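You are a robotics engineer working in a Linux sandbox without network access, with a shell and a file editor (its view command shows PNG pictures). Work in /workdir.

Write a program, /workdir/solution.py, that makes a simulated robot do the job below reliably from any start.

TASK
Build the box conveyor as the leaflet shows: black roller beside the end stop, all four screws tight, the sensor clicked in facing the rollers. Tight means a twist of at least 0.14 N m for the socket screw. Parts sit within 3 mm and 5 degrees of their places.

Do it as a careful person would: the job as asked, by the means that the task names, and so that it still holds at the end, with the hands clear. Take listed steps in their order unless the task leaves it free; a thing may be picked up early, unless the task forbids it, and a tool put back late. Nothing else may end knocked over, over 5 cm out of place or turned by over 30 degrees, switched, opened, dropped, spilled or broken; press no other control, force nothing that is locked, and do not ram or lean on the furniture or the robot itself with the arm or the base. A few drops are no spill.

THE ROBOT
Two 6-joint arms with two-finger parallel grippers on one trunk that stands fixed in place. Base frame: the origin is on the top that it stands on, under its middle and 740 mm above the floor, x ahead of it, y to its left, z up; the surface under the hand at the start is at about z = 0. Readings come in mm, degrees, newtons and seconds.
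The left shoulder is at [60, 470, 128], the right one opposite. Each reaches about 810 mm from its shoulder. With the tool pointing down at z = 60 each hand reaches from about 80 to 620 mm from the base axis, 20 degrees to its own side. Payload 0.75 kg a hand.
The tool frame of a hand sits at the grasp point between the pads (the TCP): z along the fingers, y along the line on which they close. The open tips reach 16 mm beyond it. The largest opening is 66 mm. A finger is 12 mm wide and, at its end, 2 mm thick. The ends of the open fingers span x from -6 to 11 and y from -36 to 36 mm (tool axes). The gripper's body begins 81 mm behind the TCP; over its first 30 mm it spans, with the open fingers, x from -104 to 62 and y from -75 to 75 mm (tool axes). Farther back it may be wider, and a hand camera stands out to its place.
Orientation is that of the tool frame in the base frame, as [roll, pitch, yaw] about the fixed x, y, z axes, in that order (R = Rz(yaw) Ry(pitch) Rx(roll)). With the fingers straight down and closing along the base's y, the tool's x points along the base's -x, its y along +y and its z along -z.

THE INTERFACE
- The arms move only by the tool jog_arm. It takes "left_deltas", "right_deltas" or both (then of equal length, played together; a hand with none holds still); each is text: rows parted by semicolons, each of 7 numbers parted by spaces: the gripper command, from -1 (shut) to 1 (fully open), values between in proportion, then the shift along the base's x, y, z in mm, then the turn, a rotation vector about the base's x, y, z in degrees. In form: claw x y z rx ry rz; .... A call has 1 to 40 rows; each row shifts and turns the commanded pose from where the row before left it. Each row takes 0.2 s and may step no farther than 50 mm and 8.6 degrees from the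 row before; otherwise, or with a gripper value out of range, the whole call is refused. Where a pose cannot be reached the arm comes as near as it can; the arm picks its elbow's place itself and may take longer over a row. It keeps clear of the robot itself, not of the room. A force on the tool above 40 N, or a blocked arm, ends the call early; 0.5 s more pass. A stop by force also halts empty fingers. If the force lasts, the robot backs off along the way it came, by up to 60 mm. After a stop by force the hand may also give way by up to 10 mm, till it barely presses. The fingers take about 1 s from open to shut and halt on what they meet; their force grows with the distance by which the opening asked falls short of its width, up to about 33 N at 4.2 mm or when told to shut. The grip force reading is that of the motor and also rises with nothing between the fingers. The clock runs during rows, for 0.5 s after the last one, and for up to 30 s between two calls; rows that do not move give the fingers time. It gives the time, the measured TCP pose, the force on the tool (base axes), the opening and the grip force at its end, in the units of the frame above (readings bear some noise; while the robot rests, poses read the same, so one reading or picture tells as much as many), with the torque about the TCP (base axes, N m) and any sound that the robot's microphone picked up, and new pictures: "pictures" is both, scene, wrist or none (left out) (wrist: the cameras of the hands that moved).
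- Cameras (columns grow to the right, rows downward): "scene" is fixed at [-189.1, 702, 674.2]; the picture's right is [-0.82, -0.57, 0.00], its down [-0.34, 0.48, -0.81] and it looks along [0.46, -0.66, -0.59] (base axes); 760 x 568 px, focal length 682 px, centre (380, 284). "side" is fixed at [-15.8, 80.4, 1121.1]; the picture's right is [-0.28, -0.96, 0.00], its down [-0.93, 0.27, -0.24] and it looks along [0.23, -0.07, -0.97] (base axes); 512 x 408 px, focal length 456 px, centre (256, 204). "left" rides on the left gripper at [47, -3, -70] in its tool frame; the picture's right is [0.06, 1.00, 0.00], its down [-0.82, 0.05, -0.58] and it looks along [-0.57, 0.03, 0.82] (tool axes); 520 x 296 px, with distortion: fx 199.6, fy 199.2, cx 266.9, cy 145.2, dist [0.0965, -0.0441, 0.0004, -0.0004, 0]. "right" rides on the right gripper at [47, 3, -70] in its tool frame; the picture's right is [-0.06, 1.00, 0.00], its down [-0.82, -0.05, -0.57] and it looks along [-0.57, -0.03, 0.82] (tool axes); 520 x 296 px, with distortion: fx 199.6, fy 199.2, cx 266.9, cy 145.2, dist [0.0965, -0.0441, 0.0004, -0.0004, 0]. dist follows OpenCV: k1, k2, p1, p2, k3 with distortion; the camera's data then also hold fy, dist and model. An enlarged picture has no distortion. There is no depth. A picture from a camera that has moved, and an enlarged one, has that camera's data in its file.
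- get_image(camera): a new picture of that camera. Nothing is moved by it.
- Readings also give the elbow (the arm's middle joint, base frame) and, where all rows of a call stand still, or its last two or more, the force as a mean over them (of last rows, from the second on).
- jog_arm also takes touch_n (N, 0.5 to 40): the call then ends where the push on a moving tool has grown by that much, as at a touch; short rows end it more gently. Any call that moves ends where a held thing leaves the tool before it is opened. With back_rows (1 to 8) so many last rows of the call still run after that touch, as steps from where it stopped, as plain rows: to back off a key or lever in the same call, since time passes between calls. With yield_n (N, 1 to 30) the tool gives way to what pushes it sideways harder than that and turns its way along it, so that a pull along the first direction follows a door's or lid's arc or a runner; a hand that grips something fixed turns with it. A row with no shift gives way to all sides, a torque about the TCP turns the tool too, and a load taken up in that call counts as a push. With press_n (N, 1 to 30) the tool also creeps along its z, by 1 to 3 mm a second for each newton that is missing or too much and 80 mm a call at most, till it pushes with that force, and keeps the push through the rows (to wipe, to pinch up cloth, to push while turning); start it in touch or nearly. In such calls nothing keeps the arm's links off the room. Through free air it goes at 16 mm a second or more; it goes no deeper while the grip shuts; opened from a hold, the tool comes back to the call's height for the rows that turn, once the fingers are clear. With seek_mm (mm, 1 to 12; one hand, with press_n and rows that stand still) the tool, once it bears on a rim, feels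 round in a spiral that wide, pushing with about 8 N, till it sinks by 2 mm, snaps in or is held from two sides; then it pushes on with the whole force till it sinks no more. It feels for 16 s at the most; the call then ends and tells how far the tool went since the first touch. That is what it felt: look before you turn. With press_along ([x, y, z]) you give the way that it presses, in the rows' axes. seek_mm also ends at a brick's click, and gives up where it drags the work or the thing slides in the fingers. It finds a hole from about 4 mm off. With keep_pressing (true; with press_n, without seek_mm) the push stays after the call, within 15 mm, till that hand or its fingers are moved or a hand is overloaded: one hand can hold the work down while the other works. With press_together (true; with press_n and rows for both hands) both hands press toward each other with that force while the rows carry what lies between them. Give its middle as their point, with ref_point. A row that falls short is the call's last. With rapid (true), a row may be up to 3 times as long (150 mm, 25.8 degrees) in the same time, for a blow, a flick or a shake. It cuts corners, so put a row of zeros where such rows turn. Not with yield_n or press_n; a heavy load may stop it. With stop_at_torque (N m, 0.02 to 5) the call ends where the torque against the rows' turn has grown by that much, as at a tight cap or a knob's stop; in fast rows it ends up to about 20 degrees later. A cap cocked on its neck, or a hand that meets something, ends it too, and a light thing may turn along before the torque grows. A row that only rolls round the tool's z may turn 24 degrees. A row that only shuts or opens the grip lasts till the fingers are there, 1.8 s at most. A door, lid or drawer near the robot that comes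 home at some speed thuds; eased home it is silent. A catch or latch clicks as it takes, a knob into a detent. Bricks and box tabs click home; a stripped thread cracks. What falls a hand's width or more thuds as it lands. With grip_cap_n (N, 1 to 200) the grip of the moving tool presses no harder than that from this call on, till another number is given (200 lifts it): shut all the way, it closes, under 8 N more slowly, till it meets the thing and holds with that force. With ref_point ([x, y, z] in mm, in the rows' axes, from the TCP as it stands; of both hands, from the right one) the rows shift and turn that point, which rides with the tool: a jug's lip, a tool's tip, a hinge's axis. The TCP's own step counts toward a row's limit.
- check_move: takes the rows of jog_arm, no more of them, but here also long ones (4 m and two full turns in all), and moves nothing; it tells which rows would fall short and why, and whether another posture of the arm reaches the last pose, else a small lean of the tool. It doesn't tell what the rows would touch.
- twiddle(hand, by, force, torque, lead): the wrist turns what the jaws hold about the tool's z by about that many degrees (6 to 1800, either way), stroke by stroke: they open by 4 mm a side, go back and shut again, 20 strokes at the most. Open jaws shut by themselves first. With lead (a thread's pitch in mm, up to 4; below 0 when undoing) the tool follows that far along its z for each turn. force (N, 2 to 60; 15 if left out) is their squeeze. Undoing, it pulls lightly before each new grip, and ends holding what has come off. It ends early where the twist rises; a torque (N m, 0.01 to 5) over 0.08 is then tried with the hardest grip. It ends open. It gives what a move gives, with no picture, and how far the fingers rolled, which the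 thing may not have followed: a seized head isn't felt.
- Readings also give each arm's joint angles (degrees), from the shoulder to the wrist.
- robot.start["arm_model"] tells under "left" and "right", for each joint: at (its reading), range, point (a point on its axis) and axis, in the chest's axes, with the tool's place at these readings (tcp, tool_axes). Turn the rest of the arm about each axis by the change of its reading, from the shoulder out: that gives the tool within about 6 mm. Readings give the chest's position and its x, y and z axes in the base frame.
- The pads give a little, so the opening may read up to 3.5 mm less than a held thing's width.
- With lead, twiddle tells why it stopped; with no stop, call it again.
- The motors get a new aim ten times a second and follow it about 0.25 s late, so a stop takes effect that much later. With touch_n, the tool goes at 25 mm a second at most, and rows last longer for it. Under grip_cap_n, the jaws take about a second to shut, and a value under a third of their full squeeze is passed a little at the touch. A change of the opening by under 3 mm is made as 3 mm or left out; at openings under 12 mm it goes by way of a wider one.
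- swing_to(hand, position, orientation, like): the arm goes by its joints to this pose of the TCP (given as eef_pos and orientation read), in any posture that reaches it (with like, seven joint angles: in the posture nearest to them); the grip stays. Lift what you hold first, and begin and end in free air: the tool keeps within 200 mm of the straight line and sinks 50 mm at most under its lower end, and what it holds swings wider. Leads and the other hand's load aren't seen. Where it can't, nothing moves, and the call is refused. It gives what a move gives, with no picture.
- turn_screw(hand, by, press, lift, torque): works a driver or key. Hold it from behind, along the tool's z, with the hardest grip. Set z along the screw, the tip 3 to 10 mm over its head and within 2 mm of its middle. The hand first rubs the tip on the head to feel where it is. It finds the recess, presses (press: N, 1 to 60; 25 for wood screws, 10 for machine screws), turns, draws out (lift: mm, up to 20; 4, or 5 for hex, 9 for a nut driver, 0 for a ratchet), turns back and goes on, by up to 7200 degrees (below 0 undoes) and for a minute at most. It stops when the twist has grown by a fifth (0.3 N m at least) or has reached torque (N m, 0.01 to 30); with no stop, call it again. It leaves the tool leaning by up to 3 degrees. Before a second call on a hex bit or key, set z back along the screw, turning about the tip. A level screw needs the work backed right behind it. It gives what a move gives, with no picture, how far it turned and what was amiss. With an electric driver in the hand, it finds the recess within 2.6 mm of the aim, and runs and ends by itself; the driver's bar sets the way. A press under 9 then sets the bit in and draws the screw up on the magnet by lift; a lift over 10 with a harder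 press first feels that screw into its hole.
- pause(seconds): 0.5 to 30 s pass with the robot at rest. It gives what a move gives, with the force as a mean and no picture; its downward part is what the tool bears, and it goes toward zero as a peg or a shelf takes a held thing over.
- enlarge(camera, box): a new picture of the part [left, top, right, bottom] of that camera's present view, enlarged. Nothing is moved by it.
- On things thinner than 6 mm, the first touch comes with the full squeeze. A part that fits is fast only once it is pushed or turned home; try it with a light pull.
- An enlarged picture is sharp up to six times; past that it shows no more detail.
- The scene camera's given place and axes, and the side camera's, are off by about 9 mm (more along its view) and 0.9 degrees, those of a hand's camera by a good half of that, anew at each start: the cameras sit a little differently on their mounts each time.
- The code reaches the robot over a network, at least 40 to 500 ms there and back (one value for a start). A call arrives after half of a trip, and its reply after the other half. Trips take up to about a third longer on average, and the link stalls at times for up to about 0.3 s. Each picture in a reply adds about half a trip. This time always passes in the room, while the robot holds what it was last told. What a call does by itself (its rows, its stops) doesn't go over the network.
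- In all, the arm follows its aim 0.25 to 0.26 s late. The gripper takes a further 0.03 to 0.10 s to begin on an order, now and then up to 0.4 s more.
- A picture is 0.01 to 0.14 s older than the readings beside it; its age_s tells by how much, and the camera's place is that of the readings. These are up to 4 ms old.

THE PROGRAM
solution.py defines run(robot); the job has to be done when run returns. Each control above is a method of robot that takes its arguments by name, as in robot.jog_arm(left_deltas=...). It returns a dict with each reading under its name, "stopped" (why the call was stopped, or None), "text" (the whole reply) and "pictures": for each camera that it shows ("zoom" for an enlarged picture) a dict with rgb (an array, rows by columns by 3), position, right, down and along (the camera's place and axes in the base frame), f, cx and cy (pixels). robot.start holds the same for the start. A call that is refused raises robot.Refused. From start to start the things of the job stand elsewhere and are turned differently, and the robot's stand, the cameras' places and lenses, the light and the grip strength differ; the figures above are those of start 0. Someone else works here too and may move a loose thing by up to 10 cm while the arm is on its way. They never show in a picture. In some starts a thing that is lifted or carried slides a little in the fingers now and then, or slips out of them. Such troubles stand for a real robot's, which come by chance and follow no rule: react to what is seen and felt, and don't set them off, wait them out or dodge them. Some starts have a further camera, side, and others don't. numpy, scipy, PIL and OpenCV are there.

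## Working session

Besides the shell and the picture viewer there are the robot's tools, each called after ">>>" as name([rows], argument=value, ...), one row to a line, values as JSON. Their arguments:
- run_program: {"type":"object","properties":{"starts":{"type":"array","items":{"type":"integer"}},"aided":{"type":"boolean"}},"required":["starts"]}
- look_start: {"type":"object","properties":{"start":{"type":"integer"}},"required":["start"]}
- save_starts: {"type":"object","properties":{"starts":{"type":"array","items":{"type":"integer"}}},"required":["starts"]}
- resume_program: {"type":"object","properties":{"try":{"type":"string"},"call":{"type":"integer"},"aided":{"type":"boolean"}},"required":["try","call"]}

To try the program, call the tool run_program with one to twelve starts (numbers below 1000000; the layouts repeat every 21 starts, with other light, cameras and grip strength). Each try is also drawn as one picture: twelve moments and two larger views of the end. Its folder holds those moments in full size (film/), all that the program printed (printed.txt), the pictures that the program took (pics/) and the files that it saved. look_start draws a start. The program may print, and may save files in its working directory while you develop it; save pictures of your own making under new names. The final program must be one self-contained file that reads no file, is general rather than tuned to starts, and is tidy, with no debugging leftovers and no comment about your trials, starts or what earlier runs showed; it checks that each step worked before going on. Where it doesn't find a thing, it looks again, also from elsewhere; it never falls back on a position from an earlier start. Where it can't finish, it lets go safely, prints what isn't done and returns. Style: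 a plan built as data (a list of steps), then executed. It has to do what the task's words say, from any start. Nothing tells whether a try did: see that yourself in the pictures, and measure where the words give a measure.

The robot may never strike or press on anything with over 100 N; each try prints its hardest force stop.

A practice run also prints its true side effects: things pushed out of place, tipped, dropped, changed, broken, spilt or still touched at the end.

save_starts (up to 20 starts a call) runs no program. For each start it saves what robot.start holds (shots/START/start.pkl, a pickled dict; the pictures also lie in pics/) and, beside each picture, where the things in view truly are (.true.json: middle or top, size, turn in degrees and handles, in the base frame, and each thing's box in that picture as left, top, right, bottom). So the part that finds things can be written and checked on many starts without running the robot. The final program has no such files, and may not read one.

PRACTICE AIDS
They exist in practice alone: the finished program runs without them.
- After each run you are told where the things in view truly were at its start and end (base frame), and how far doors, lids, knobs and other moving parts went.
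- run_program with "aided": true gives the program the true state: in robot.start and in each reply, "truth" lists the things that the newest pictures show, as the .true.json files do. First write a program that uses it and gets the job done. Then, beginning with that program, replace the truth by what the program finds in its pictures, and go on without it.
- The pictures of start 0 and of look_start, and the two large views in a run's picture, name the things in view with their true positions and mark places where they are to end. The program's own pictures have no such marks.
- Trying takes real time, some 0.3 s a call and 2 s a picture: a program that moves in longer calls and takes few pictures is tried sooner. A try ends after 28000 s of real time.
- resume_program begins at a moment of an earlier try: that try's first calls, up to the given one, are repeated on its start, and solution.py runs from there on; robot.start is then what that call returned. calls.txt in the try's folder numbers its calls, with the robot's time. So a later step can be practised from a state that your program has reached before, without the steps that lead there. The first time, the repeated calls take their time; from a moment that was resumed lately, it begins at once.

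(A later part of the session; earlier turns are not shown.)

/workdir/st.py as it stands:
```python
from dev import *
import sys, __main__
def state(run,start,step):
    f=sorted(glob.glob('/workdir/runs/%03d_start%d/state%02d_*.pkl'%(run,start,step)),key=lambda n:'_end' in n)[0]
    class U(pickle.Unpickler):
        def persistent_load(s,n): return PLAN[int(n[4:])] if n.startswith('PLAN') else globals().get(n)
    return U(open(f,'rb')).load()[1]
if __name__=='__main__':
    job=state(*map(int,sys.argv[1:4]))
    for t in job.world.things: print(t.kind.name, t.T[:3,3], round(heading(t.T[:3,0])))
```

```bash
cd /workdir && cat src/i_world.py; cat src/b_shape.py | sed -n 1,127p
```

```text
# ---------------------------------------------------------------- the things on the table

SEATED_COVER = spread(0.7, 0.7, 0.7, 0.5, 0.5, 0.5)
TRUNK_RIM = 56.0
FLOORS = (0, 16, 55)  # the table, the top of the holder, and the top of the frame


def sighted(view, points, blockers):
    """Which of the points a view shows."""
    ahead = (points - view.T[:3, 3]) @ view.T[:3, 2] > 20
    return ahead & view.shows(view.project(points), 1) & ~hidden(view.T[:3, 3], points, blockers)


def refine(kind, views, guess, cover, blockers, start=None):
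    """Fits a kind of thing by all its edges, from a start or else from the guess and from where its colour is."""
    distance, sway = np.linalg.norm(guess[:3, 3] - views[0].T[:3, 3]), np.sqrt(cover[0, 0])
    blur = min(np.sqrt(np.trace(cover[:3, :3])) + np.sqrt(np.trace(cover[3:, 3:])) * RAD * kind.length / 3, kind.radius) / distance

    def rough(layer, f):
        return Fit(kind.shape, views, guess, cover, blockers, layer, [w for w in (20, 12, 7, 4, 2.5) if w < 1.5 * blur * f]).T

    def best(starts):
        fits = [Fit(kind.shape, views, guess, cover, blockers, "plain", (2.5, 1.5, 1.0), T) for T in starts]
        return max(fits, key=lambda f: f.score - 0.5 * f.surprise)

    starts, sharpest = [guess if start is None else start], max(view.f for view in views)
    if start is None and blur * views[0].f > 2:
        starts.append(rough(kind.layer, views[0].f))
    if start is None and sharpest > 1.2 * views[0].f and kind.length < 60:
        starts += [rough("plain", sharpest), rough("dark" if kind is SCREW else kind.layer, sharpest)]
    fit = best(starts)
    if kind in (RAIL, *ROLLERS):
        fit = best([fit.T @ shift(x) for x in (0, 4, -4, 8, -8, 12, -12) if abs(x) < 3 * sway])
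    fit.fill = 1.0
    if kind.layer not in ("plain", "wood"):
        points, covers = apply(fit.T, kind.spine), blockers + kind.shape.placed(fit.T)[1:] * (kind is SENSOR)
        values = np.hstack([v.sample(kind.layer, v.project(points)[None])[0][sighted(v, points, covers)] for v in views])
        fit.fill = values.mean() if len(values) else 0.0
    coloured = fit.fill > 0.4 or (kind is SCREW and fit.share > 0.76 and fit.count > 50)
    fit.good = fit.share > (0.47 if kind in ROLLERS else 0.6) and fit.support > 12 and coloured
    return fit


def likeliest(kind, views, T, blockers):
    """The best fit among the lookalikes of a pose; that pose is preferred a little. A sensor that lies on its lens
    shows which end that is only by its slope, and only to a slanting view."""
    fits = [refine(kind, views, guess, kind.cover, blockers) for guess in kind.lookalikes(T)]
    telling = (kind is SENSOR) * ramp(np.linalg.norm(unit(T[:3, 3] - views[0].T[:3, 3])[:2]), 0.25, 0.4)
    slopes = [np.linalg.norm(gap_to(f.T, kind.flat(f.T))[3:]) * (kind.lowest(f.T) < 6) for f in fits]
    merits = [f.score + f.count * (0.07 * (f is fits[0]) - 0.3 * telling * ramp(slope, 4, 12)) for f, slope in zip(fits, slopes)]
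    return fits[np.argmax(merits)]


def tumbled(kind, views, T, blockers):
    """The best pose for a small thing that may have turned any way at about this place."""
    cover = spread(6, 6, 6, 15, 15, 15)
    starts = [pose(T[:3, 3], axes) for axes in Rotation.random(100, 0).as_matrix()]
    rough = sorted((Fit(kind.shape, views[:1], start, cover, blockers, kind.layer, (7, 4, 2.5)) for start in starts), key=lambda f: -f.score)
    return max((refine(kind, views, f.T, cover, blockers) for f in rough[:10]), key=lambda f: f.score).T


def facing(T, eye):
    """How squarely a sensor at this pose turns its lens towards the eye, as a cosine."""
    return -unit(apply(inv(T), eye) - LENS)[1]


def shows_lens(view, T):
    """Whether a view shows something other than the orange housing where the lens of a sensor at this pose belongs."""
    points = apply(T, LENS + 3 * np.array([X, -X, Z, -Z]))
    in_sight = facing(T, view.T[:3, 3]) > 0.27 and sighted(view, points, []).all()
    return in_sight and view.sample("orange", view.project(points)[None]).mean() < 0.3


def cradled(rest, place, T):
    """The pose in the notches of a rest at that place for a roller near T, or None if it does not lie there."""
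    there = inv(place) @ T
    if abs(there[0, 3]) < rest.length / 2 - 8 and abs(there[1, 3]) < 20 and abs(there[1, 0]) > 0.98:
        return shift(*apply(place, there[0, 3] * X)[:2], 22) @ turn(z=heading(T[:3, 0]))
    return None


class Thing:
    size = 6

    def __init__(self, kind, T):
        self.kind, self.T, self.sighted, self.misses, self.confirmed = kind, T, T, 0, False

    def adjust(self, step):
        self.T = self.T @ twist(step)

    def solids(self):
        return self.kind.bulk.placed(self.T)


class World:
    """Where the frame and the things are; every sighting also improves the calibration of the arm."""

    def __init__(self, belief, arms):
        self.belief, self.things, self.seated, self.refuted = belief, [], [], []
        self.frame = self.top = self.bare = None
        posts = Shape().cylinder(TRUNK_RIM, 0, 45, 12).cylinder(42, 0, 110, 12).cylinder(24, 0, 1000, 12)
        for arm in arms:
            base = shift(*arm.links.shoulder[:2])
            posts.cylinder(112, 0, 16, 12, T=base).cylinder(80, 0, 62, 12, T=base).cylinder(58, 0, 170, 12, T=base)
        self.room = posts.solids

    def solids(self, but=()):
        return self.room + [s for thing in self.things if thing not in but for s in thing.solids()]

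    def blockers(self, but=()):
        """The solids that may hide something."""
        return self.room + [s for thing in self.things if thing not in but for s in thing.kind.shape.placed(thing.T)]

    def add(self, kind, T):
        self.things.append(Thing(kind, T))
        self.put(self.things[-1], T)
        return self.things[-1]

    def put(self, thing, T):
        """Starts anew on a thing's pose; its height follows from what bears it, where that is plain."""
        kind, cover = thing.kind, thing.kind.cover
        if kind in ROLLERS:
            T = T @ turn(x=-np.degrees(np.arctan2(T[2, 1], T[2, 2])))
        if kind in PARTS:
            borne = self.borne(thing, T)
            if borne is None:
                T = raised(T, max(-kind.lowest(T), 0))
            else:
                T, axes = borne, adjoint(pose(axes=borne[:3, :3].T))
                cover = axes @ spread(5, 5, 0.5, 0.7, 0.7, 6) @ axes.T
        thing.T = T
        self.belief.add(thing, cover)

    def borne(self, thing, T):
        """The pose near T of a part that lies flat on the table, or of a roller in the notches of its rest."""
        kind, flat = thing.kind, thing.kind.flat(T)
        points = apply(flat, kind.spine)
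        for rest in self.of(*ROLLER_RESTS) if kind in ROLLERS else ():
            if cradled(rest.kind, rest.T, T) is not None:
                return cradled(rest.kind, rest.T, T)
        under = np.vstack([points * (1, 1, 0) + z * Z for z in (2, 5)])
        near = np.abs(points - apply(T, kind.spine)).max() < (11 if kind in ROLLERS else 5.5)
        return flat if near and clearances(under[None], 0.0, self.solids([thing])).min() > 2 else None

    def remove(self, thing):
        self.belief.drop(thing)
        self.things.remove(thing)

    def observe(self, views, thing, start=None, blockers=()):
        """Fits a thing in views that were taken at one pose; a good fit is taken in."""
        view, calibration = views[0], views[0].eye.calibration
        calibration.travel(view.reading)
        for each in views:
            each.eye.correct(each)
        H = np.zeros((6, len(self.belief.cover)))
        H[:, self.belief.slots(thing)] = np.eye(6)
        H[:, self.belief.slots(calibration)] = -adjoint(inv(thing.T) @ view.tool) @ calibration.model(view.reading)[1]
        cover = 2 * H @ self.belief.cover @ H.T
        fit = refine(thing.kind, views, thing.T, cover, self.blockers([thing]) + list(blockers), start)
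        if fit.good:
            self.belief.learn(H, fit.information, (fit.information + np.linalg.inv(cover)) @ untwist(inv(thing.T) @ fit.T))
            for each in views:
                each.eye.correct(each)
        return fit

    def find_frame(self, views):
        """Finds the frame in the first views of a hand that is not yet calibrated."""
        outline = Kind("outline", Shape().box((-178, 200), (-82, 82), (0, 1)), "grey", [], np.ones(6))
        T = Chart(views, "grey", WALL_TOP, 4, box=(60, 560, -450, 450)).matches(outline, np.eye(4), -1, 1)[0][1]
        sway, chance = np.array([18, 10, 10, 2.5, 2.5, 2]), np.random.default_rng(0)
        starts = [T @ turn(z=180 * k) @ twist(chance.normal(size=6) * sway * (k > 1)) for k in range(24)]
        frame = frame_kind()
        fits = [Fit(frame.shape, views, start, spread(*1.5 * sway), widths=(12, 7, 4, 2.5)) for start in starts]
        T = max(fits, key=lambda f: f.support - 0.6 * f.count).T
        fit = Fit(frame.shape, views[:1], T, spread(9, 9, 9, 2, 2, 2), widths=(7, 4, 2.5, 1.5))
        if fit.share < 0.65 or fit.support < 80:
            return False
        self.frame = self.frame or self.add(frame, shift(*T[:2, 3]) @ turn(z=heading(T[:3, 0])))
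        return self.observe(views[:1], self.frame, fit.T).good

    def find_room(self, views):
        """Finds the table top, the wall along its right edge, and the leaflet: the largest pale patch behind the frame."""
        self.bare = Chart(views, "table", 0, 4)
        top = self.bare.largest_patch()
        self.top = cv2.convexHull(top[top[:, 0] < 610, :2].astype(np.float32))[:, 0]
        edge = max(top[np.abs(top[:, 0] - x) < 60, 1].min() for x in (320, 440)) - 5
        self.room += Shape().box((-400, 900), (edge - 100, edge), (0, 1000)).solids
        x = self.frame.T[0, 3]
        patch = Chart(views, "grey", 0, 4, self.solids(), (x + 100, x + 360, -350, 350)).largest_patch()
        foot = patch[patch[:, 0] < patch[:, 0].min() + 60]
        T = shift(foot[:, 0].min() + 5, (foot[:, 1].min() + foot[:, 1].max()) / 2) @ turn(z=-90)
        self.room += LEAFLET.bulk.placed(Fit(LEAFLET.shape, views, T, LEAFLET.cover, self.solids(), widths=(12, 7, 4, 2)).T)

    def of(self, *kinds):
        return [thing for thing in self.things if thing.kind in kinds]

    def missing(self, kind):
        return kind.count - len(self.of(kind)) - sum(step.kind is kind for step in self.seated)

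    def leads(self, views, kind, floors):
        """Where the colours suggest a thing of this kind, lying at one of these heights."""
        for floor, rest in [(floor, rest) for floor in floors for rest in kind.rests[:1 if floor else 2]]:
            level, rest = floor + 0.7 * kind.bulk.placed(rest)[0][1][:, 2].max() + 1, raised(rest, floor)
            if kind in ROLLER_RESTS:
                chart = Chart(views, kind.layer, level + 6, 4, self.room + self.frame.solids())
                chart.values = closed(chart.values, 5)
                chart.confine(self.top, [s for thing in self.things if thing.kind.layer == "wood" for s in thing.solids()])
            else:
                chart = Chart(views, kind.layer, level, 2 if kind.length < 60 else 4, self.solids())
            yield from chart.confine(self.top, self.room).matches(kind, rest, 0.2, self.missing(kind) + (12 if kind is SCREW else 3))

    def can_rest(self, kind, T, but=()):
        """Whether a thing can be at this pose: not in the table, not in the air, and a screw on its tip only in its holder."""
        if kind is SCREW and T[2, 2] > 0.7:
            return T[2, 3] < 30 and all((np.abs(apply(inv(holder.T), T[:3, 3])[:2]) < (98, 12)).all() for holder in self.of(HOLDER))
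        borne = kind.lowest(T) < 18 or clearances(apply(T, kind.spine)[None], kind.radius, self.solids(but)).min() < 5
        return kind.lowest(T) > -8 and borne

    def lies_loose(self, thing):
        """Whether a thing may be swept aside: a small one on the table or on the floor of the frame, or a rail on its edge."""
        if thing.kind is RAIL:
            return abs(thing.T[2, 1]) > 0.7
        return thing.kind.length < 110 and thing.kind.lowest(thing.T) < 10 and not (thing.kind is SCREW and thing.T[2, 2] > 0.7)

    def search(self, views, kind, least=0.66, floors=FLOORS[:1]):
        """Adds the things of a kind that the views show and that are not known yet."""
        fits, solids = [], self.solids()
        for match, T in self.leads(views, kind, floors) if self.missing(kind) else ():
            near = sorted(views, key=lambda v: np.linalg.norm(v.T[:3, 3] - T[:3, 3]))
            near = [v for v in near if sighted(v, apply(raised(T, 30 * (kind.layer == "wood")), kind.spine), solids).mean() > 0.2][:5]
            for guess in kind.lookalikes(T) if near else ():
                fit = refine(kind, near, guess, kind.cover, solids)
                refuted = sum(np.linalg.norm(place - fit.T[:3, 3]) < 12 for place in self.refuted)
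                if fit.good and self.can_rest(kind, fit.T) and fit.share > min(least + 0.05 * max(refuted - 1, 0), 0.8) - 0.4 * max(match - 0.5, 0):
                    load = sum(kind in ROLLER_RESTS and cradled(kind, fit.T, roller.T) is not None for roller in self.of(*ROLLERS))
                    fits.append(((fit.share - 0.45) ** 2 * fit.fill * (match + 0.3) * (1 + 2 * load), fit.T))
        for _, T in sorted(fits, key=lambda f: -f[0]):
            if self.missing(kind) and not self.taken(kind, T):
                self.add(kind, T)

    def taken(self, kind, T):
        """Whether this place is filled by a known thing, or nearly by a seated part of the same kind."""
        others = [s for thing in self.things if kind.layer != "wood" or thing.kind.layer == "wood" for s in thing.solids()]
        twins = [s for step in self.seated if step.kind is kind for s in kind.bulk.placed(self.frame.T @ step.seat)]
        points = apply(T, kind.spine)[:, None]
        room = np.hstack([clearances(points, -1.0, others), clearances(points, 0.7 * kind.radius, twins)])
        return (room.min(1, initial=20) < 0).mean() > 0.6

    def find_all(self, views):
        """Finds the large things, improves the calibration on them, and then finds all things anew."""
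        for kind in LARGE:
            self.search(views, kind)
        for view in views:
            self.tie(view)
        for thing in self.of(*LARGE):
            self.remove(thing)
        for kind in LARGE + LARGE + (SCREW,):
            self.search([view.eye.correct(view) for view in views], kind)
        for thing in self.of(*PARTS):
            self.put(thing, thing.sighted)

    def tie(self, view):
        """Observes every large thing with clear edges that a view shows well."""
        for thing in self.things:
            points = apply(raised(thing.T, 10), thing.kind.spine)
            if np.linalg.norm(thing.T[:3, 3] - view.T[:3, 3]) < 400 and thing.kind not in (SCREW, STEEL_ROLLER):
                if sighted(view, points, [] if thing is self.frame else self.solids([thing])).mean() > 0.3:
                    self.observe([view], thing)

    def confirm(self, views, thing):
        """Fits a loose thing anew, allowing for a small move and for a mistaken turn; tells whether it is still there."""
        kind, level, blockers = thing.kind, adjoint(pose(axes=thing.T[:3, :3].T)), self.blockers([thing])
        self.belief.fade(thing, np.ones(6), level @ spread(2, 2, 0.2, 0.2, 0.2, 2) @ level.T)
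        best = likeliest(kind, views, thing.T, blockers)
        if (best.share < 0.7 or not best.good) and kind.length < 110:
            other = likeliest(kind, views, tumbled(kind, views, thing.T, blockers), blockers)
            if other.good and other.share > max(best.share * best.good + 0.04, 0.72) and self.can_rest(kind, other.T, [thing]):
                best = other
        if best.good and np.abs(gap_to(thing.T, best.T)).max() > 8:
            self.put(thing, best.T)
        thing.confirmed = best.good and self.observe(views, thing, best.T).good
        return thing.confirmed

    def is_home(self, views, thing, seat):
        """Whether a part fits the pictures in its seat at least as well as when it is caught on the way in."""
        kind, T, blockers = thing.kind, self.frame.T @ seat, self.blockers([thing])
        homes = [refine(kind, views, raised(T, -depth), SEATED_COVER, blockers) for depth in ((0, 2.5, 5) if kind is SCREW else (0,))]
        home, caught = max(homes, key=lambda f: f.score), [raised(T, kind.entry)]
        if kind.length > 60:
            caught += [raised(T, kind.entry / 2) @ turn(y=k * kind.entry / kind.length / RAD) for k in (1, -1)]
        rivals = [refine(kind, views, start, 2 * SEATED_COVER, blockers, start).score for start in caught]
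        return home.good and home.score > max(rivals) - 0.02 * home.count and (kind is not SENSOR or shows_lens(views[-1], home.T))

    def build_in(self, thing, step):
        """From now on a part counts as a piece of the frame."""
        self.remove(thing)
        self.seated.append(step)
        self.frame.kind = frame_kind(self.seated)

    def take_out(self, step):
        """A part that was seated counts as a loose thing again."""
        self.seated.remove(step)
        self.frame.kind = frame_kind(self.seated)
        self.add(step.kind, self.frame.T @ step.seat)
# ---------------------------------------------------------------- shapes


def rectangle(xs, ys):
    (x0, x1), (y0, y1) = sorted(xs), sorted(ys)
    return [(x0, y0), (x1, y0), (x1, y1), (x0, y1)]


class Shape:
    """Convex solids, the edges that they may show in a picture, and by how many mm their outline may seem to swell."""

    def __init__(self, fuzz=0.12):
        self.solids, self.rows, self.fuzz = [], [], fuzz

    def edge(self, a, b, normal_1, normal_2, crease=True, weight=1.0):
        self.rows.append(np.r_[a, b, normal_1, normal_2, float(crease), weight])

    def ring(self, centre, radius, normal=(0, 0, 1), weight=1.0, sides=16):
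        """The rim of a hole in a face."""
        n = unit(normal)
        a = unit(np.cross(n, (0.6, 0.8, 0.0) if abs(n[2]) > 0.5 else (0, 0, 1)))
        angles = np.arange(sides + 1) * 2 * np.pi / sides
        rim = centre + radius * 1.013 * (np.outer(np.cos(angles), a) + np.outer(np.sin(angles), np.cross(n, a)))
        for p, q in zip(rim, rim[1:]):
            self.edge(p, q, n, n, weight=weight)
        return self

    def prism(self, outline, low, high, T=np.eye(4), weight=1.0, creases=True, upper=None):
        """A convex outline (anticlockwise) drawn out along z; it may taper to an upper outline."""
        foot, top = (apply(T, np.c_[o, np.full(len(o), z)]) for o, z in ((outline, low), (outline if upper is None else upper, high)))
        normals, up = unit(np.cross(np.roll(foot, -1, 0) - foot, top - foot)), T[:3, 2]
        planes = np.vstack([np.c_[normals, -(normals * foot).sum(1)], np.r_[up, -up @ top[0]], np.r_[-up, up @ foot[0]]])
        self.solids.append((planes, np.vstack([foot, top])))
        for i in range(len(foot) if weight else 0):
            j = (i + 1) % len(foot)
            self.edge(foot[i], top[i], normals[i - 1], normals[i], creases and normals[i - 1] @ normals[i] < 0.5, weight)
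            self.edge(top[i], top[j], up, normals[i], creases, weight)
            self.edge(foot[i], foot[j], -up, normals[i], creases, weight)
        return self

    def box(self, xs, ys, zs, corner=0.0, **how):
        (x0, x1), (y0, y1), c = sorted(xs), sorted(ys), corner
        outline = rectangle(xs, ys)
        if c:
            centres = [(x0 + c, y0 + c), (x1 - c, y0 + c), (x1 - c, y1 - c), (x0 + c, y1 - c)]
            outline = [(x + c * np.cos(a), y + c * np.sin(a)) for k, (x, y) in enumerate(centres)
                       for a in np.radians(180 + 90 * k + np.array([0, 30, 60, 90]))]
        return self.prism(outline, *zs, **how)

    def cylinder(self, radius, low, high, sides=24, **how):
        angles = np.arange(sides) * 2 * np.pi / sides
        radius = radius * 2 / (1 + np.cos(np.pi / sides))
        return self.prism(radius * np.c_[np.cos(angles), np.sin(angles)], low, high, **how)

    def join(self, other, T, edges=True):
        """Takes in another shape at a pose."""
        self.solids += other.placed(T)
        for row in other.rows if edges else ():
            self.rows.append(np.r_[apply(T, row[:6].reshape(2, 3)).ravel(), (row[6:12].reshape(2, 3) @ T[:3, :3].T).ravel(), row[12:]])
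        return self

    def placed(self, T):
        """The solids (planes and corners) at a pose."""
        back = inv(T)
        return [(planes @ back, apply(T, corners)) for planes, corners in self.solids]

    def outline(self, view, T, spacing):
        """Points on the edges that face the camera: places, directions, weights, outward normals."""
        rows = np.array(self.rows)
        eye = apply(inv(T), view.T[:3, 3])
        sight = unit(eye - (rows[:, 0:3] + rows[:, 3:6]) / 2)
        first, second = (sight * rows[:, 6:9]).sum(1), (sight * rows[:, 9:12]).sum(1)
        rim = (first > 0) != (second > 0)
        rows[:, 13] *= np.where(rim, 1.0, rows[:, 12] * ramp(np.minimum(first, second), 0.03, 0.2))
        rows, rim = rows[rows[:, 13] > 0], rim[rows[:, 13] > 0]
        a, b = rows[:, 0:3], rows[:, 3:6]
        length = np.linalg.norm(b - a, axis=1)
        along = unit(b - a)
        nearest = a + along * np.clip(((eye - a) * along).sum(1), 0, length)[:, None]
        pixels = length * view.f / np.maximum(np.linalg.norm(nearest - eye, axis=1), 30)
        counts = np.clip(np.ceil(pixels / spacing), 1, 200).astype(int)
        index = np.repeat(np.arange(len(rows)), counts)
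        part = (np.arange(len(index)) - np.repeat(np.cumsum(counts) - counts, counts) + 0.5) / counts[index]
        points = a[index] + (b - a)[index] * part[:, None]
        steps = ((b - a) / counts[:, None])[index]
        outward = (rows[:, 6:9] + rows[:, 9:12]) * rim[:, None]
        return points, steps, rows[index, 13], outward[index]


def bounds(solids):
    """The lowest and the highest corner of the box round each solid."""
    corners, firsts = np.concatenate([c for _, c in solids]), np.cumsum([0] + [len(c) for _, c in solids[:-1]])
    return np.minimum.reduceat(corners, firsts), np.maximum.reduceat(corners, firsts)


def hidden(eye, points, solids, slack=1.0):
    """Which of the points lie behind one of the solids, seen from the eye."""
    result = np.zeros(len(points), bool)
    if not (len(points) and solids):
        return result
    rays, (low, high) = points - eye, bounds(solids)
    length = np.linalg.norm(rays, axis=1)
    between = np.flatnonzero(((low < np.maximum(points.max(0), eye)) & (high > np.minimum(points.min(0), eye))).all(1))
    towards, radius = (low + high)[between] / 2 - eye, np.linalg.norm((high - low)[between], axis=1, keepdims=True) / 2
    reach = towards @ rays.T / length
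    passing = ((towards ** 2).sum(1, keepdims=True) - reach ** 2 < radius ** 2) & (reach - radius < length)
    for k in np.flatnonzero(passing.any(1)):
        planes, near = solids[between[k]][0], np.flatnonzero(passing[k] & ~result)
        rate = planes[:, :3] @ rays[near].T + 1e-9
        cross = -(planes[:, :3] @ eye + planes[:, 3] + 0.12)[:, None] / rate
        enter, leave = np.where(rate < 0, cross, 0.0).max(0), np.where(rate >= 0, cross, 1.0).min(0)
        result[near] = (enter < leave) & (enter < 1 - slack / length[near])
    return result


def clearances(centres, radii, solids, far=20.0):
    """For each set of balls, how far it stays from each of the solids (at most far)."""
    result = np.full((len(centres), len(solids)), far)
    if not result.size:
        return result
    centres, (low, high) = np.ascontiguousarray(np.moveaxis(centres, 2, 0)), bounds(solids)
    near = (((centres + radii).max(2).T[:, None] + far > low) & ((centres - radii).min(2).T[:, None] - far < high)).all(2)
    for k in np.flatnonzero(near.any(0)):
        planes, each = solids[k][0], centres[:, near[:, k]]
        distance = (planes[:, :3] @ each.reshape(3, -1) + planes[:, 3:]).max(0).reshape(each.shape[1:]) - radii
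        result[near[:, k], k] = np.minimum(distance.min(1), far)
    return result
```

```bash
cd /workdir && ls runs | tail -45 | tr '\n' ' '; for r in 048_start86 042_start80 040_start59 048_start95 040_start53 042_start73; do echo == $r; grep -n -E '!!| plan .* screw|rake|aside|STEP 1[1357]' runs/$r/notes.txt | cut -c1-170 | tail -42; done
```

```text
037_start28 037_start29 037_start33 037_start39 037_start52 037_start65 040_start42 040_start45 040_start51 040_start52 040_start53 040_start56 040_start57 040_start59 041_start42 042_start63 042_start67 042_start68 042_start73 042_start76 042_start79 042_start80 042_start82 043_start73 044_start73 045_start73 046_start42 047_start42 048_start85 048_start86 048_start87 048_start90 048_start91 048_start92 048_start93 048_start95 049_start104 049_start107 049_start110 049_start117 049_start119 049_start120 049_start122 049_start123 050_start68 == 048_start86
296:360 551s STEP 11 set screw 1
297:360 551s  plan right screw 304.5 -425.7 17.4 cost 2 tilt 3 hold 2 0 23 -0 -180 -0 open 28 spot False
385:515 755s STEP 13 set screw 2
386:515 755s  plan right screw 313.1 -388.5 16.5 cost 6 tilt 28 hold 7 0 21 -0 -148 -0 open 28 spot False
480:702 1003s STEP 15 set screw 3
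481:702 1003s  plan right screw 215.6 -558.0 5.7 cost 13 tilt 17 hold 12 0 12 0 -85 0 open 28 spot 148 -203 6
484:705 1012s !! set screw 3: the right hand cannot get there
485:705 1012s  plan right screw 215.6 -558.0 5.7 cost 13 tilt 17 hold 12 0 12 0 -85 0 open 28 spot 132 -231 6
487:707 1015s !! set screw 3: the right hand cannot get there
488:707 1015s  plan right screw 202.1 -410.7 5.7 cost 14 tilt 30 hold 2 -0 14 0 -137 117 open 42.50 spot 122 -146 6
510:735 1051s  plan right screw 122.7 -146.0 5.5 cost 8 tilt 41 hold 8 0 21 -0 -140 -0 open 28 spot False
597:916 1286s STEP 17 set screw 4
598:916 1286s  plan right screw 215.6 -558.0 5.7 cost 19 tilt 17 hold 12 0 12 0 -85 0 open 28 spot 94 -229 6
600:918 1290s !! set screw 4: the right hand cannot get there
602:919 1292s  plan right screw 215.6 -558.0 5.7 cost 17 tilt 17 hold 12 0 12 0 -85 0 open 28 spot 418 -398 6
604:921 1295s !! set screw 4: the right hand cannot get there
605:921 1295s  plan right screw 215.6 -558.0 5.7 cost 19 tilt 17 hold 12 0 12 0 -85 0 open 21 spot 125 -252 6
609:925 1307s  aside 296.3 -465.0 -0.3 False
610:925 1307s  rake right 216.7 -558.2 6.0 way -13.7 -12.2 truth [213.0, -556.0, 5.0, 80]
612:927 1311s !! set screw 4: the right hand cannot get there
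615:929 1315s  plan right screw 216.7 -558.2 6.0 cost 28 tilt 17 hold 12 0 12 0 -85 0 open 21 spot 121 -207 6
619:933 1321s  aside 296.3 -465.0 -0.3 False
620:933 1321s  rake right 216.3 -558.2 6.0 way -22.9 -13.8 truth [213.0, -556.0, 5.0, 80]
622:935 1326s !! set screw 4: the right hand cannot get there
625:937 1329s  plan right screw 216.3 -558.2 6.0 cost 18 tilt 17 hold 12 0 12 0 -85 0 open 28 spot 119 -225 6
629:941 1335s  aside 296.3 -465.0 -0.3 False
630:941 1335s  rake right 216.2 -558.1 6.2 way -18.5 4.8 truth [213.0, -556.0, 5.0, 80]
645:960 1366s  aside 296.3 -465.0 -0.3 36.0 0.0
656:972 1389s  plan right screw 204.6 -544.3 5.8 cost 9 tilt 0 hold 12 0 13 -0 -99 -0 open 28 spot 125 -138 6
675:998 1431s  plan right screw 123.3 -138.2 5.5 cost 8 tilt 41 hold 8 0 21 -0 -140 -0 open 28 spot False
== 042_start80
295:361 596s STEP 11 set screw 1
296:361 596s  plan right screw 165.7 -269.1 15.6 cost 2 tilt 3 hold 2 0 23 -0 -180 -0 open 28 spot False
395:565 869s STEP 13 set screw 2
396:565 869s  plan right screw 189.9 -340.5 15.5 cost 9 tilt 25 hold 7 0 21 -0 -148 -0 open 28 spot False
493:759 1138s STEP 15 set screw 3
494:759 1138s  plan right screw 178.5 -304.8 15.6 cost 2 tilt 5 hold 2 0 23 -0 -180 -0 open 28 spot False
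591:955 1405s STEP 17 set screw 4
592:955 1405s  plan right screw 188.0 -511.0 5.7 cost 27 tilt 31 hold 2 0 14 -90 0 -0 open 42.50 spot 90 -195 5
603:968 1430s !! set screw 4: the fingers missed the screw
605:969 1432s  plan right screw 188.6 -510.7 6.0 cost 28 tilt 31 hold 2 0 14 -90 0 -0 open 35.50 spot 104 -167 6
609:974 1436s  plan right screw 192.6 -504.1 6.1 cost 28 tilt 22 hold 2 0 14 0 -127 127 open 42.50 spot 414 -353 6
628:999 1483s  plan right screw 427.9 -358.5 5.9 cost 8 tilt 41 hold 8 0 21 -0 -140 -0 open 28 spot False
733:1190 1756s !! seat the end stop: the end stop is not where it was
== 040_start59
305:367 586s STEP 11 set screw 1
306:367 586s  plan right screw 166.2 -269.5 16.0 cost 2 tilt 3 hold 2 0 23 -0 -180 -0 open 28 spot False
400:549 824s STEP 13 set screw 2
401:549 824s  plan right screw 190.4 -340.7 16.0 cost 8 tilt 24 hold 7 0 21 -0 -148 -0 open 28 spot False
498:710 1055s STEP 15 set screw 3
499:710 1055s  plan right screw 179.1 -305.4 15.8 cost 2 tilt 4 hold 2 0 23 -0 -180 -0 open 28 spot False
590:882 1283s STEP 17 set screw 4
591:882 1283s  plan right screw 188.4 -511.2 5.7 cost 27 tilt 31 hold 2 0 14 -90 0 -0 open 42.50 spot 403 -384 6
610:908 1328s  plan right screw 393.4 -377.7 5.6 cost 8 tilt 40 hold 8 0 21 -0 -140 -0 open 28 spot False
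807:1210 1769s !! click in the sensor: the right arm was stopped: stopped in row 3 (right hand): the force on the tool passed its limit at 40 N (the readings are from aft
== 048_start95
291:353 460s STEP 11 set screw 1
292:353 460s  plan right screw 253.6 -430.2 18.4 cost 2 tilt 9 hold 2 0 23 -0 -180 -0 open 28 spot False
297:358 468s  plan right screw 254.0 -429.5 20.6 cost 2 tilt 3 hold 2 0 23 -0 -180 -0 open 28 spot False
377:515 624s STEP 13 set screw 2
378:515 624s  plan right screw 81.5 -317.4 5.7 cost 12 tilt 14 hold -8 0 12 0 85 0 open 28 spot 394 -411 6
397:540 653s  plan right screw 395.3 -409.6 5.8 cost 8 tilt 41 hold 8 0 21 -0 -140 -0 open 28 spot False
489:716 839s STEP 15 set screw 3
490:716 839s  plan right screw 196.9 -288.3 5.7 cost 12 tilt 10 hold 2 0 14 -99 0 0 open 42.50 spot 98 -190 6
510:741 873s  plan right screw 98.7 -189.1 5.9 cost 8 tilt 41 hold 8 0 21 -0 -140 -0 open 28 spot False
596:914 1044s STEP 17 set screw 4
603:924 1058s  aside 246.2 -470.1 1.2 36.0 0.0
612:934 1073s  plan right screw 186.5 -559.6 5.7 cost 15 tilt 10 hold -8 0 15 0 99 0 open 28 spot 392 -386 6
631:959 1104s  plan right screw 393.2 -384.0 5.7 cost 8 tilt 41 hold 8 0 21 -0 -140 -0 open 28 spot False
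== 040_start53
234:282 380s !! seat the black roller: the black roller is not where it was
279:334 449s !! seat rail 1: the fingers missed the rail
337:397 544s STEP 11 set screw 1
338:397 544s  plan right screw 254.3 -429.9 17.0 cost 2 tilt 7 hold 2 0 23 -0 -180 -0 open 28 spot False
436:583 738s STEP 13 set screw 2
437:583 738s  plan right screw 82.1 -317.1 5.7 cost 12 tilt 14 hold -8 0 12 0 85 0 open 28 spot 381 -395 6
456:608 767s  plan right screw 380.2 -394.0 5.7 cost 8 tilt 41 hold 8 0 21 -0 -140 -0 open 28 spot False
552:789 965s STEP 15 set screw 3
553:789 965s  plan right screw 198.3 -286.6 5.7 cost 12 tilt 10 hold 2 -0 14 0 -137 117 open 42.50 spot 392 -426 6
558:794 978s  plan right screw 197.1 -287.0 5.8 cost 12 tilt 10 hold 2 0 14 -99 0 0 open 42.50 spot 384 -411 6
578:820 1011s  plan right screw 385.1 -408.3 5.9 cost 8 tilt 41 hold 8 0 21 -0 -140 -0 open 28 spot False
669:986 1196s STEP 17 set screw 4
676:996 1211s  aside 246.0 -469.8 1.0 36.0 0.0
686:1007 1228s  plan right screw 186.6 -559.4 5.7 cost 15 tilt 10 hold -8 0 15 0 99 0 open 28 spot 466 -410 6
706:1033 1259s  plan right screw 467.7 -410.4 5.7 cost 8 tilt 41 hold 8 0 21 -0 -140 -0 open 28 spot False
886:1283 1568s  rake right 430.9 -373.1 19.7 way 8.3 -33.8 truth [439.0, -369.0, 20.0, 180]
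900:1296 1593s !! set the sensor: the sensor is not where it was
== 042_start73
273:332 411s STEP 11 set screw 1
274:332 411s  plan right screw 135.6 -236.7 17.9 cost 2 tilt 2 hold 2 0 23 -0 -180 -0 open 28 spot False
377:527 616s STEP 13 set screw 2
378:527 616s  plan right screw 168.4 -306.2 16.6 cost 14 tilt 50 hold 9 0 20 -0 -132 -0 open 28 spot False
476:712 812s STEP 15 set screw 3
477:712 812s  plan right screw 184.1 -340.0 15.5 cost 8 tilt 27 hold 7 0 21 -0 -148 -0 open 28 spot False
561:876 980s STEP 17 set screw 4
562:876 980s  plan right screw 282.8 -175.4 5.7 cost 31 tilt 30 hold 2 -0 14 0 -137 117 open 42.50 spot 350 -360 6
581:900 1010s  plan right screw 270.1 -173.1 6.0 cost 25 tilt 39 hold 2 -0 14 0 -137 117 open 42.50 spot 328 -320 6
600:924 1041s  plan right screw 327.5 -308.0 5.8 cost 8 tilt 41 hold 8 0 21 -0 -140 -0 open 28 spot False
```

```bash
cd /workdir && grep TRIAL runs/050_start68/notes.txt | cut -c1-200 | head -40; grep -n "width" src/*.py | grep -v widths | cut -c1-200; cat p1.py
```

```text
19 594s TRIAL closing-to-axis 45 psi 45 (1, 0, 1) off 0.35 gap 13.50 13.50 moved [-1.  6.  1.] turned 27.00 z 29.00
36 624s TRIAL closing-to-axis 45 psi 30 (1, 0, -1) off 1.02 gap 4.90 4.90 moved [ 4. -1.  1.] turned -91.00 z 31.00
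54 664s TRIAL closing-to-axis 60 psi 30 (-1, 180, -1) off 0.82 gap 11.60 11.60 moved [-1.  0.  1.] turned -14.00 z 30.00
97 745s TRIAL closing-to-axis 75 psi 45 (-1, 0, 1) off 0.67 gap 11.60 11.60 moved [-2. -1.  0.] turned -5.00 z 30.00
116 784s TRIAL closing-to-axis 75 psi 30 (1, 180, -1) off 0.35 gap 11.60 11.60 moved [2. 2. 0.] turned 8.00 z 29.00
142 836s TRIAL closing-to-axis 90 psi 30 (1, 180, 1) off 0.59 gap 4.60 4.60 moved [ 0. -1.  0.] turned 1.00 z 31.00
158 864s TRIAL closing-to-axis 45 psi 45 (-1, 0, 1) off 0.90 gap 13.00 13.20 moved [-4.  4.  0.] turned -19.00 z 31.00
174 890s TRIAL closing-to-axis 45 psi 30 (1, 0, -1) off 0.67 gap 12.70 12.70 moved [-4.  4.  1.] turned -5.00 z 31.00
192 919s TRIAL closing-to-axis 60 psi 45 (-1, 0, 1) off 0.34 gap 11.60 11.60 moved [-1.  0.  1.] turned -19.00 z 31.00
208 947s TRIAL closing-to-axis 60 psi 30 (1, 0, 1) off 0.49 gap 12.20 12.20 moved [0. 2. 1.] turned 15.00 z 31.00
225 976s TRIAL closing-to-axis 30 psi 45 (1, 0, 1) off 1.06 gap 13.50 13.50 moved [-2.  9.  1.] turned 21.00 z 30.00
241 1002s TRIAL closing-to-axis 30 psi 30 (-1, 0, -1) off 1.04 gap 26.70 26.70 moved [-2.  1.  0.] turned 1.00 z 29.00
265 1049s TRIAL closing-to-axis 75 psi 30 (1, 0, -1) off 0.65 gap 4.90 4.60 moved [ 0. -1.  1.] turned 20.00 z 31.00
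281 1084s TRIAL closing-to-axis 90 psi 30 (-1, 0, -1) off 0.28 gap 4.90 4.90 moved [-1. -2.  1.] turned 2.00 z 31.00
297 1111s TRIAL closing-to-axis 45 psi 45 (-1, 0, 1) off 0.44 gap 11.60 11.60 moved [0. 1. 2.] turned -58.00 z 31.00
316 1140s TRIAL closing-to-axis 44 psi 30 (-1, 0, 1) off 0.95 gap 11.60 11.60 moved [-1.  0.  1.] turned 65.00 z 31.00
341 1187s TRIAL closing-to-axis 60 psi 30 (1, 180, -1) off 1.42 gap 11.60 11.60 moved [1. 1. 0.] turned 20.00 z 31.00
357 1214s TRIAL closing-to-axis 30 psi 45 (1, 180, 1) off 0.61 gap 4.90 4.90 moved [ 4. -7.  1.] turned -82.00 z 31.00
374 1245s TRIAL closing-to-axis 30 psi 30 (-1, 180, -1) off 0.80 gap 13.20 13.20 moved [0. 9. 1.] turned -31.00 z 32.00
390 1271s TRIAL closing-to-axis 75 psi 45 (-1, 0, 1) off 0.63 gap 11.60 11.60 moved [-3.  2.  0.] turned -5.00 z 31.00
408 1299s TRIAL closing-to-axis 75 psi 30 (-1, 0, -1) off 0.98 gap 4.90 4.90 moved [0. 0. 0.] turned -17.00 z 30.00
424 1327s TRIAL closing-to-axis 90 psi 45 (-1, 0, 1) off 0.66 gap 11.60 11.60 moved [-1.  3.  0.] turned -2.00 z 30.00
443 1356s TRIAL closing-to-axis 90 psi 30 (1, 0, 1) off 0.74 gap 11.30 11.30 moved [-1.  1.  1.] turned -2.00 z 31.00
459 1383s TRIAL closing-to-axis 45 psi 45 (1, 0, 1) off 0.72 gap 13.50 13.50 moved [3. 3. 0.] turned 20.00 z 29.00
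478 1413s TRIAL closing-to-axis 45 psi 30 (-1, 0, -1) off 0.54 gap 4.90 4.90 moved [-5.  1.  1.] turned -35.00 z 30.00
495 1444s TRIAL closing-to-axis 60 psi 45 (1, 0, 1) off 0.25 gap 11.90 11.60 moved [-2.  2.  1.] turned 20.00 z 31.00
511 1469s TRIAL closing-to-axis 60 psi 30 (-1, 0, -1) off 0.62 gap 4.90 4.90 moved [-3.  3.  1.] turned -25.00 z 31.00
529 1501s TRIAL closing-to-axis 30 psi 45 (1, 0, 1) off 0.63 gap 13.80 13.50 moved [6. 6. 0.] turned 25.00 z 30.00
545 1527s TRIAL closing-to-axis 30 psi 30 (1, 0, 1) off 0.42 gap 13.20 13.20 moved [-1.  8.  1.] turned 39.00 z 29.00
561 1552s TRIAL closing-to-axis 75 psi 45 (-1, 0, 1) off 1.10 gap 11.60 11.60 moved [-2.  1.  0.] turned -3.00 z 30.00
577 1577s TRIAL closing-to-axis 75 psi 30 (-1, 0, 1) off 1.06 gap 11.30 11.30 moved [0. 0. 0.] turned -7.00 z 31.00
593 1604s TRIAL closing-to-axis 90 psi 45 (1, 0, 1) off 0.82 gap 11.60 11.60 moved [-2.  1.  0.] turned -1.00 z 30.00
609 1629s TRIAL closing-to-axis 90 psi 30 (-1, 0, 1) off 0.43 gap 11.60 11.60 moved [-1.  0.  0.] turned -1.00 z 31.00
src/c_view.py:45:        (x, y), (width, height) = np.moveaxis(pixels, -1, 0), self.size - 1
src/c_view.py:46:        inside = (x >= margin) & (x <= width - margin) & (y >= margin) & (y <= height - margin)
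src/c_view.py:87:def tint(hue, width, paleness):
src/c_view.py:91:        return ramp(np.abs(wrap(h - hue)), 1.3 * width, 0.7 * width) * ramp(s, 0.7 * paleness, 1.3 * paleness)
src/c_view.py:191:            marks = [Marks(v, shape, self.T, int(3 * width + 2), blockers, layer) for v in views]
src/c_view.py:194:                self.information, pull, self.support, self.count = self.equations(width, shape.fuzz * max(width, 1))
src/c_view.py:202:    def equations(self, width, fuzz):
src/c_view.py:206:            belief = marks.strengths * np.exp(-0.5 * (miss / width) ** 2)
src/c_view.py:210:            trust = weight / (0.8 + 0.6 * width ** 2)
src/f_parts.py:87:def bar_shape(length, width, height, holes):
src/f_parts.py:88:    shape = Shape().box((-length / 2, length / 2), (-width / 2, width / 2), (-height / 2, height / 2), 2.5)
src/j_plan.py:13:    """A way to hold a part: the tool's pose in the part's axes, the width gripped, and the opening on the way there."""
src/j_plan.py:15:    def __init__(self, T, width, opening, cost):
src/j_plan.py:16:        self.T, self.width, self.opening, self.cost = T, width, opening, cost
src/j_plan.py:19:def allow(kind, T, depth, width, cost=0.0):
src/j_plan.py:22:        kind.holds.append(Hold(T @ shift(-2.0, 0, depth - 16), width, width + spare, cost + tight))
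src/j_plan.py:40:    for pitch, (roll, width) in product((-50, -45, -40, 40, 45, 50), ((0, 20), (90, 32))):  # a fallen one is righted by way of its end
src/j_plan.py:41:        allow(END_STOP, turn(x=roll) @ shift(38 * np.sign(pitch), 0, 3) @ down(0, pitch), 6, width, 20)
src/k_job.py:142:        if not arm.part or -5.5 < arm.gap - arm.hold.width < 4:
src/k_job.py:167:            arm.hold = Hold(inv(shift(*doubt * sight) @ fit.T) @ arm.tool, arm.hold.width, arm.hold.opening, 0.0)
src/k_job.py:194:        width = arm.gap + 1 if makeshift else move.hold.width
src/k_job.py:195:        if not -5.5 < arm.gap - width < 4:
src/k_job.py:200:        arm.part, arm.hold = thing.kind, Hold(move.hold.T @ twist(slip), width, move.hold.opening, 0.0)
src/k_job.py:243:        if abs(arm.gap - hold.width) > 5:
from st import *
job=state(42,80,17); w=job.world; P=job.planner; arm=job.arms[1]
s=w.of(SCREW)[0]; holder=w.of(HOLDER)[0]
print('offsets',arm.calibration.offsets(),'hand',arm.links.hand,arm.links.upper,arm.links.fore,arm.links.shoulder,'driver',apply(holder.T,(77.5,0,0)))
print('wall',[bounds([x]) for x in w.room[-2:-1]])
for p in [(185,-470),(178,-470),(170,-470),(175,-500),(165,-520),(170,-430)]:
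  for label,solids in (('holder',w.solids([s])),('none',w.solids([s,holder]))):
    rng=np.random.default_rng(0); n=40000
    tools=np.tile(np.eye(4),(n,1,1))
    tools[:,:3,:3]=Rotation.from_euler('ZYX',rng.uniform((0,120,-45),(360,240,45),(n,3)),degrees=True).as_matrix()
    tools[:,:3,3]=(*p,12); tools=tools@shift(-2.4,0,-16)
    st_=np.isfinite(strain(arm,tools)); q=arm.links.joints(tools)
    fold=arm.links.fold_room(arm.links.tools(q-arm.calibration.offsets()),0)>1
    ok=st_&fold; room=np.full(n,-9.); room[ok]=room_for(arm,tools[ok],0.0,solids+TABLE,far=12.)
    tilt=np.degrees(np.arccos(-tools[:,2,2])); g=room>1
    print(p,label,'joints',st_.sum(),'fold',fold.sum(),'both',ok.sum(),'all',g.sum(),'tilt',np.percentile(tilt[g],[0,50,100]) if g.any() else '', 'q',(q[g].min(0),q[g].max(0)) if g.any() else '')
```

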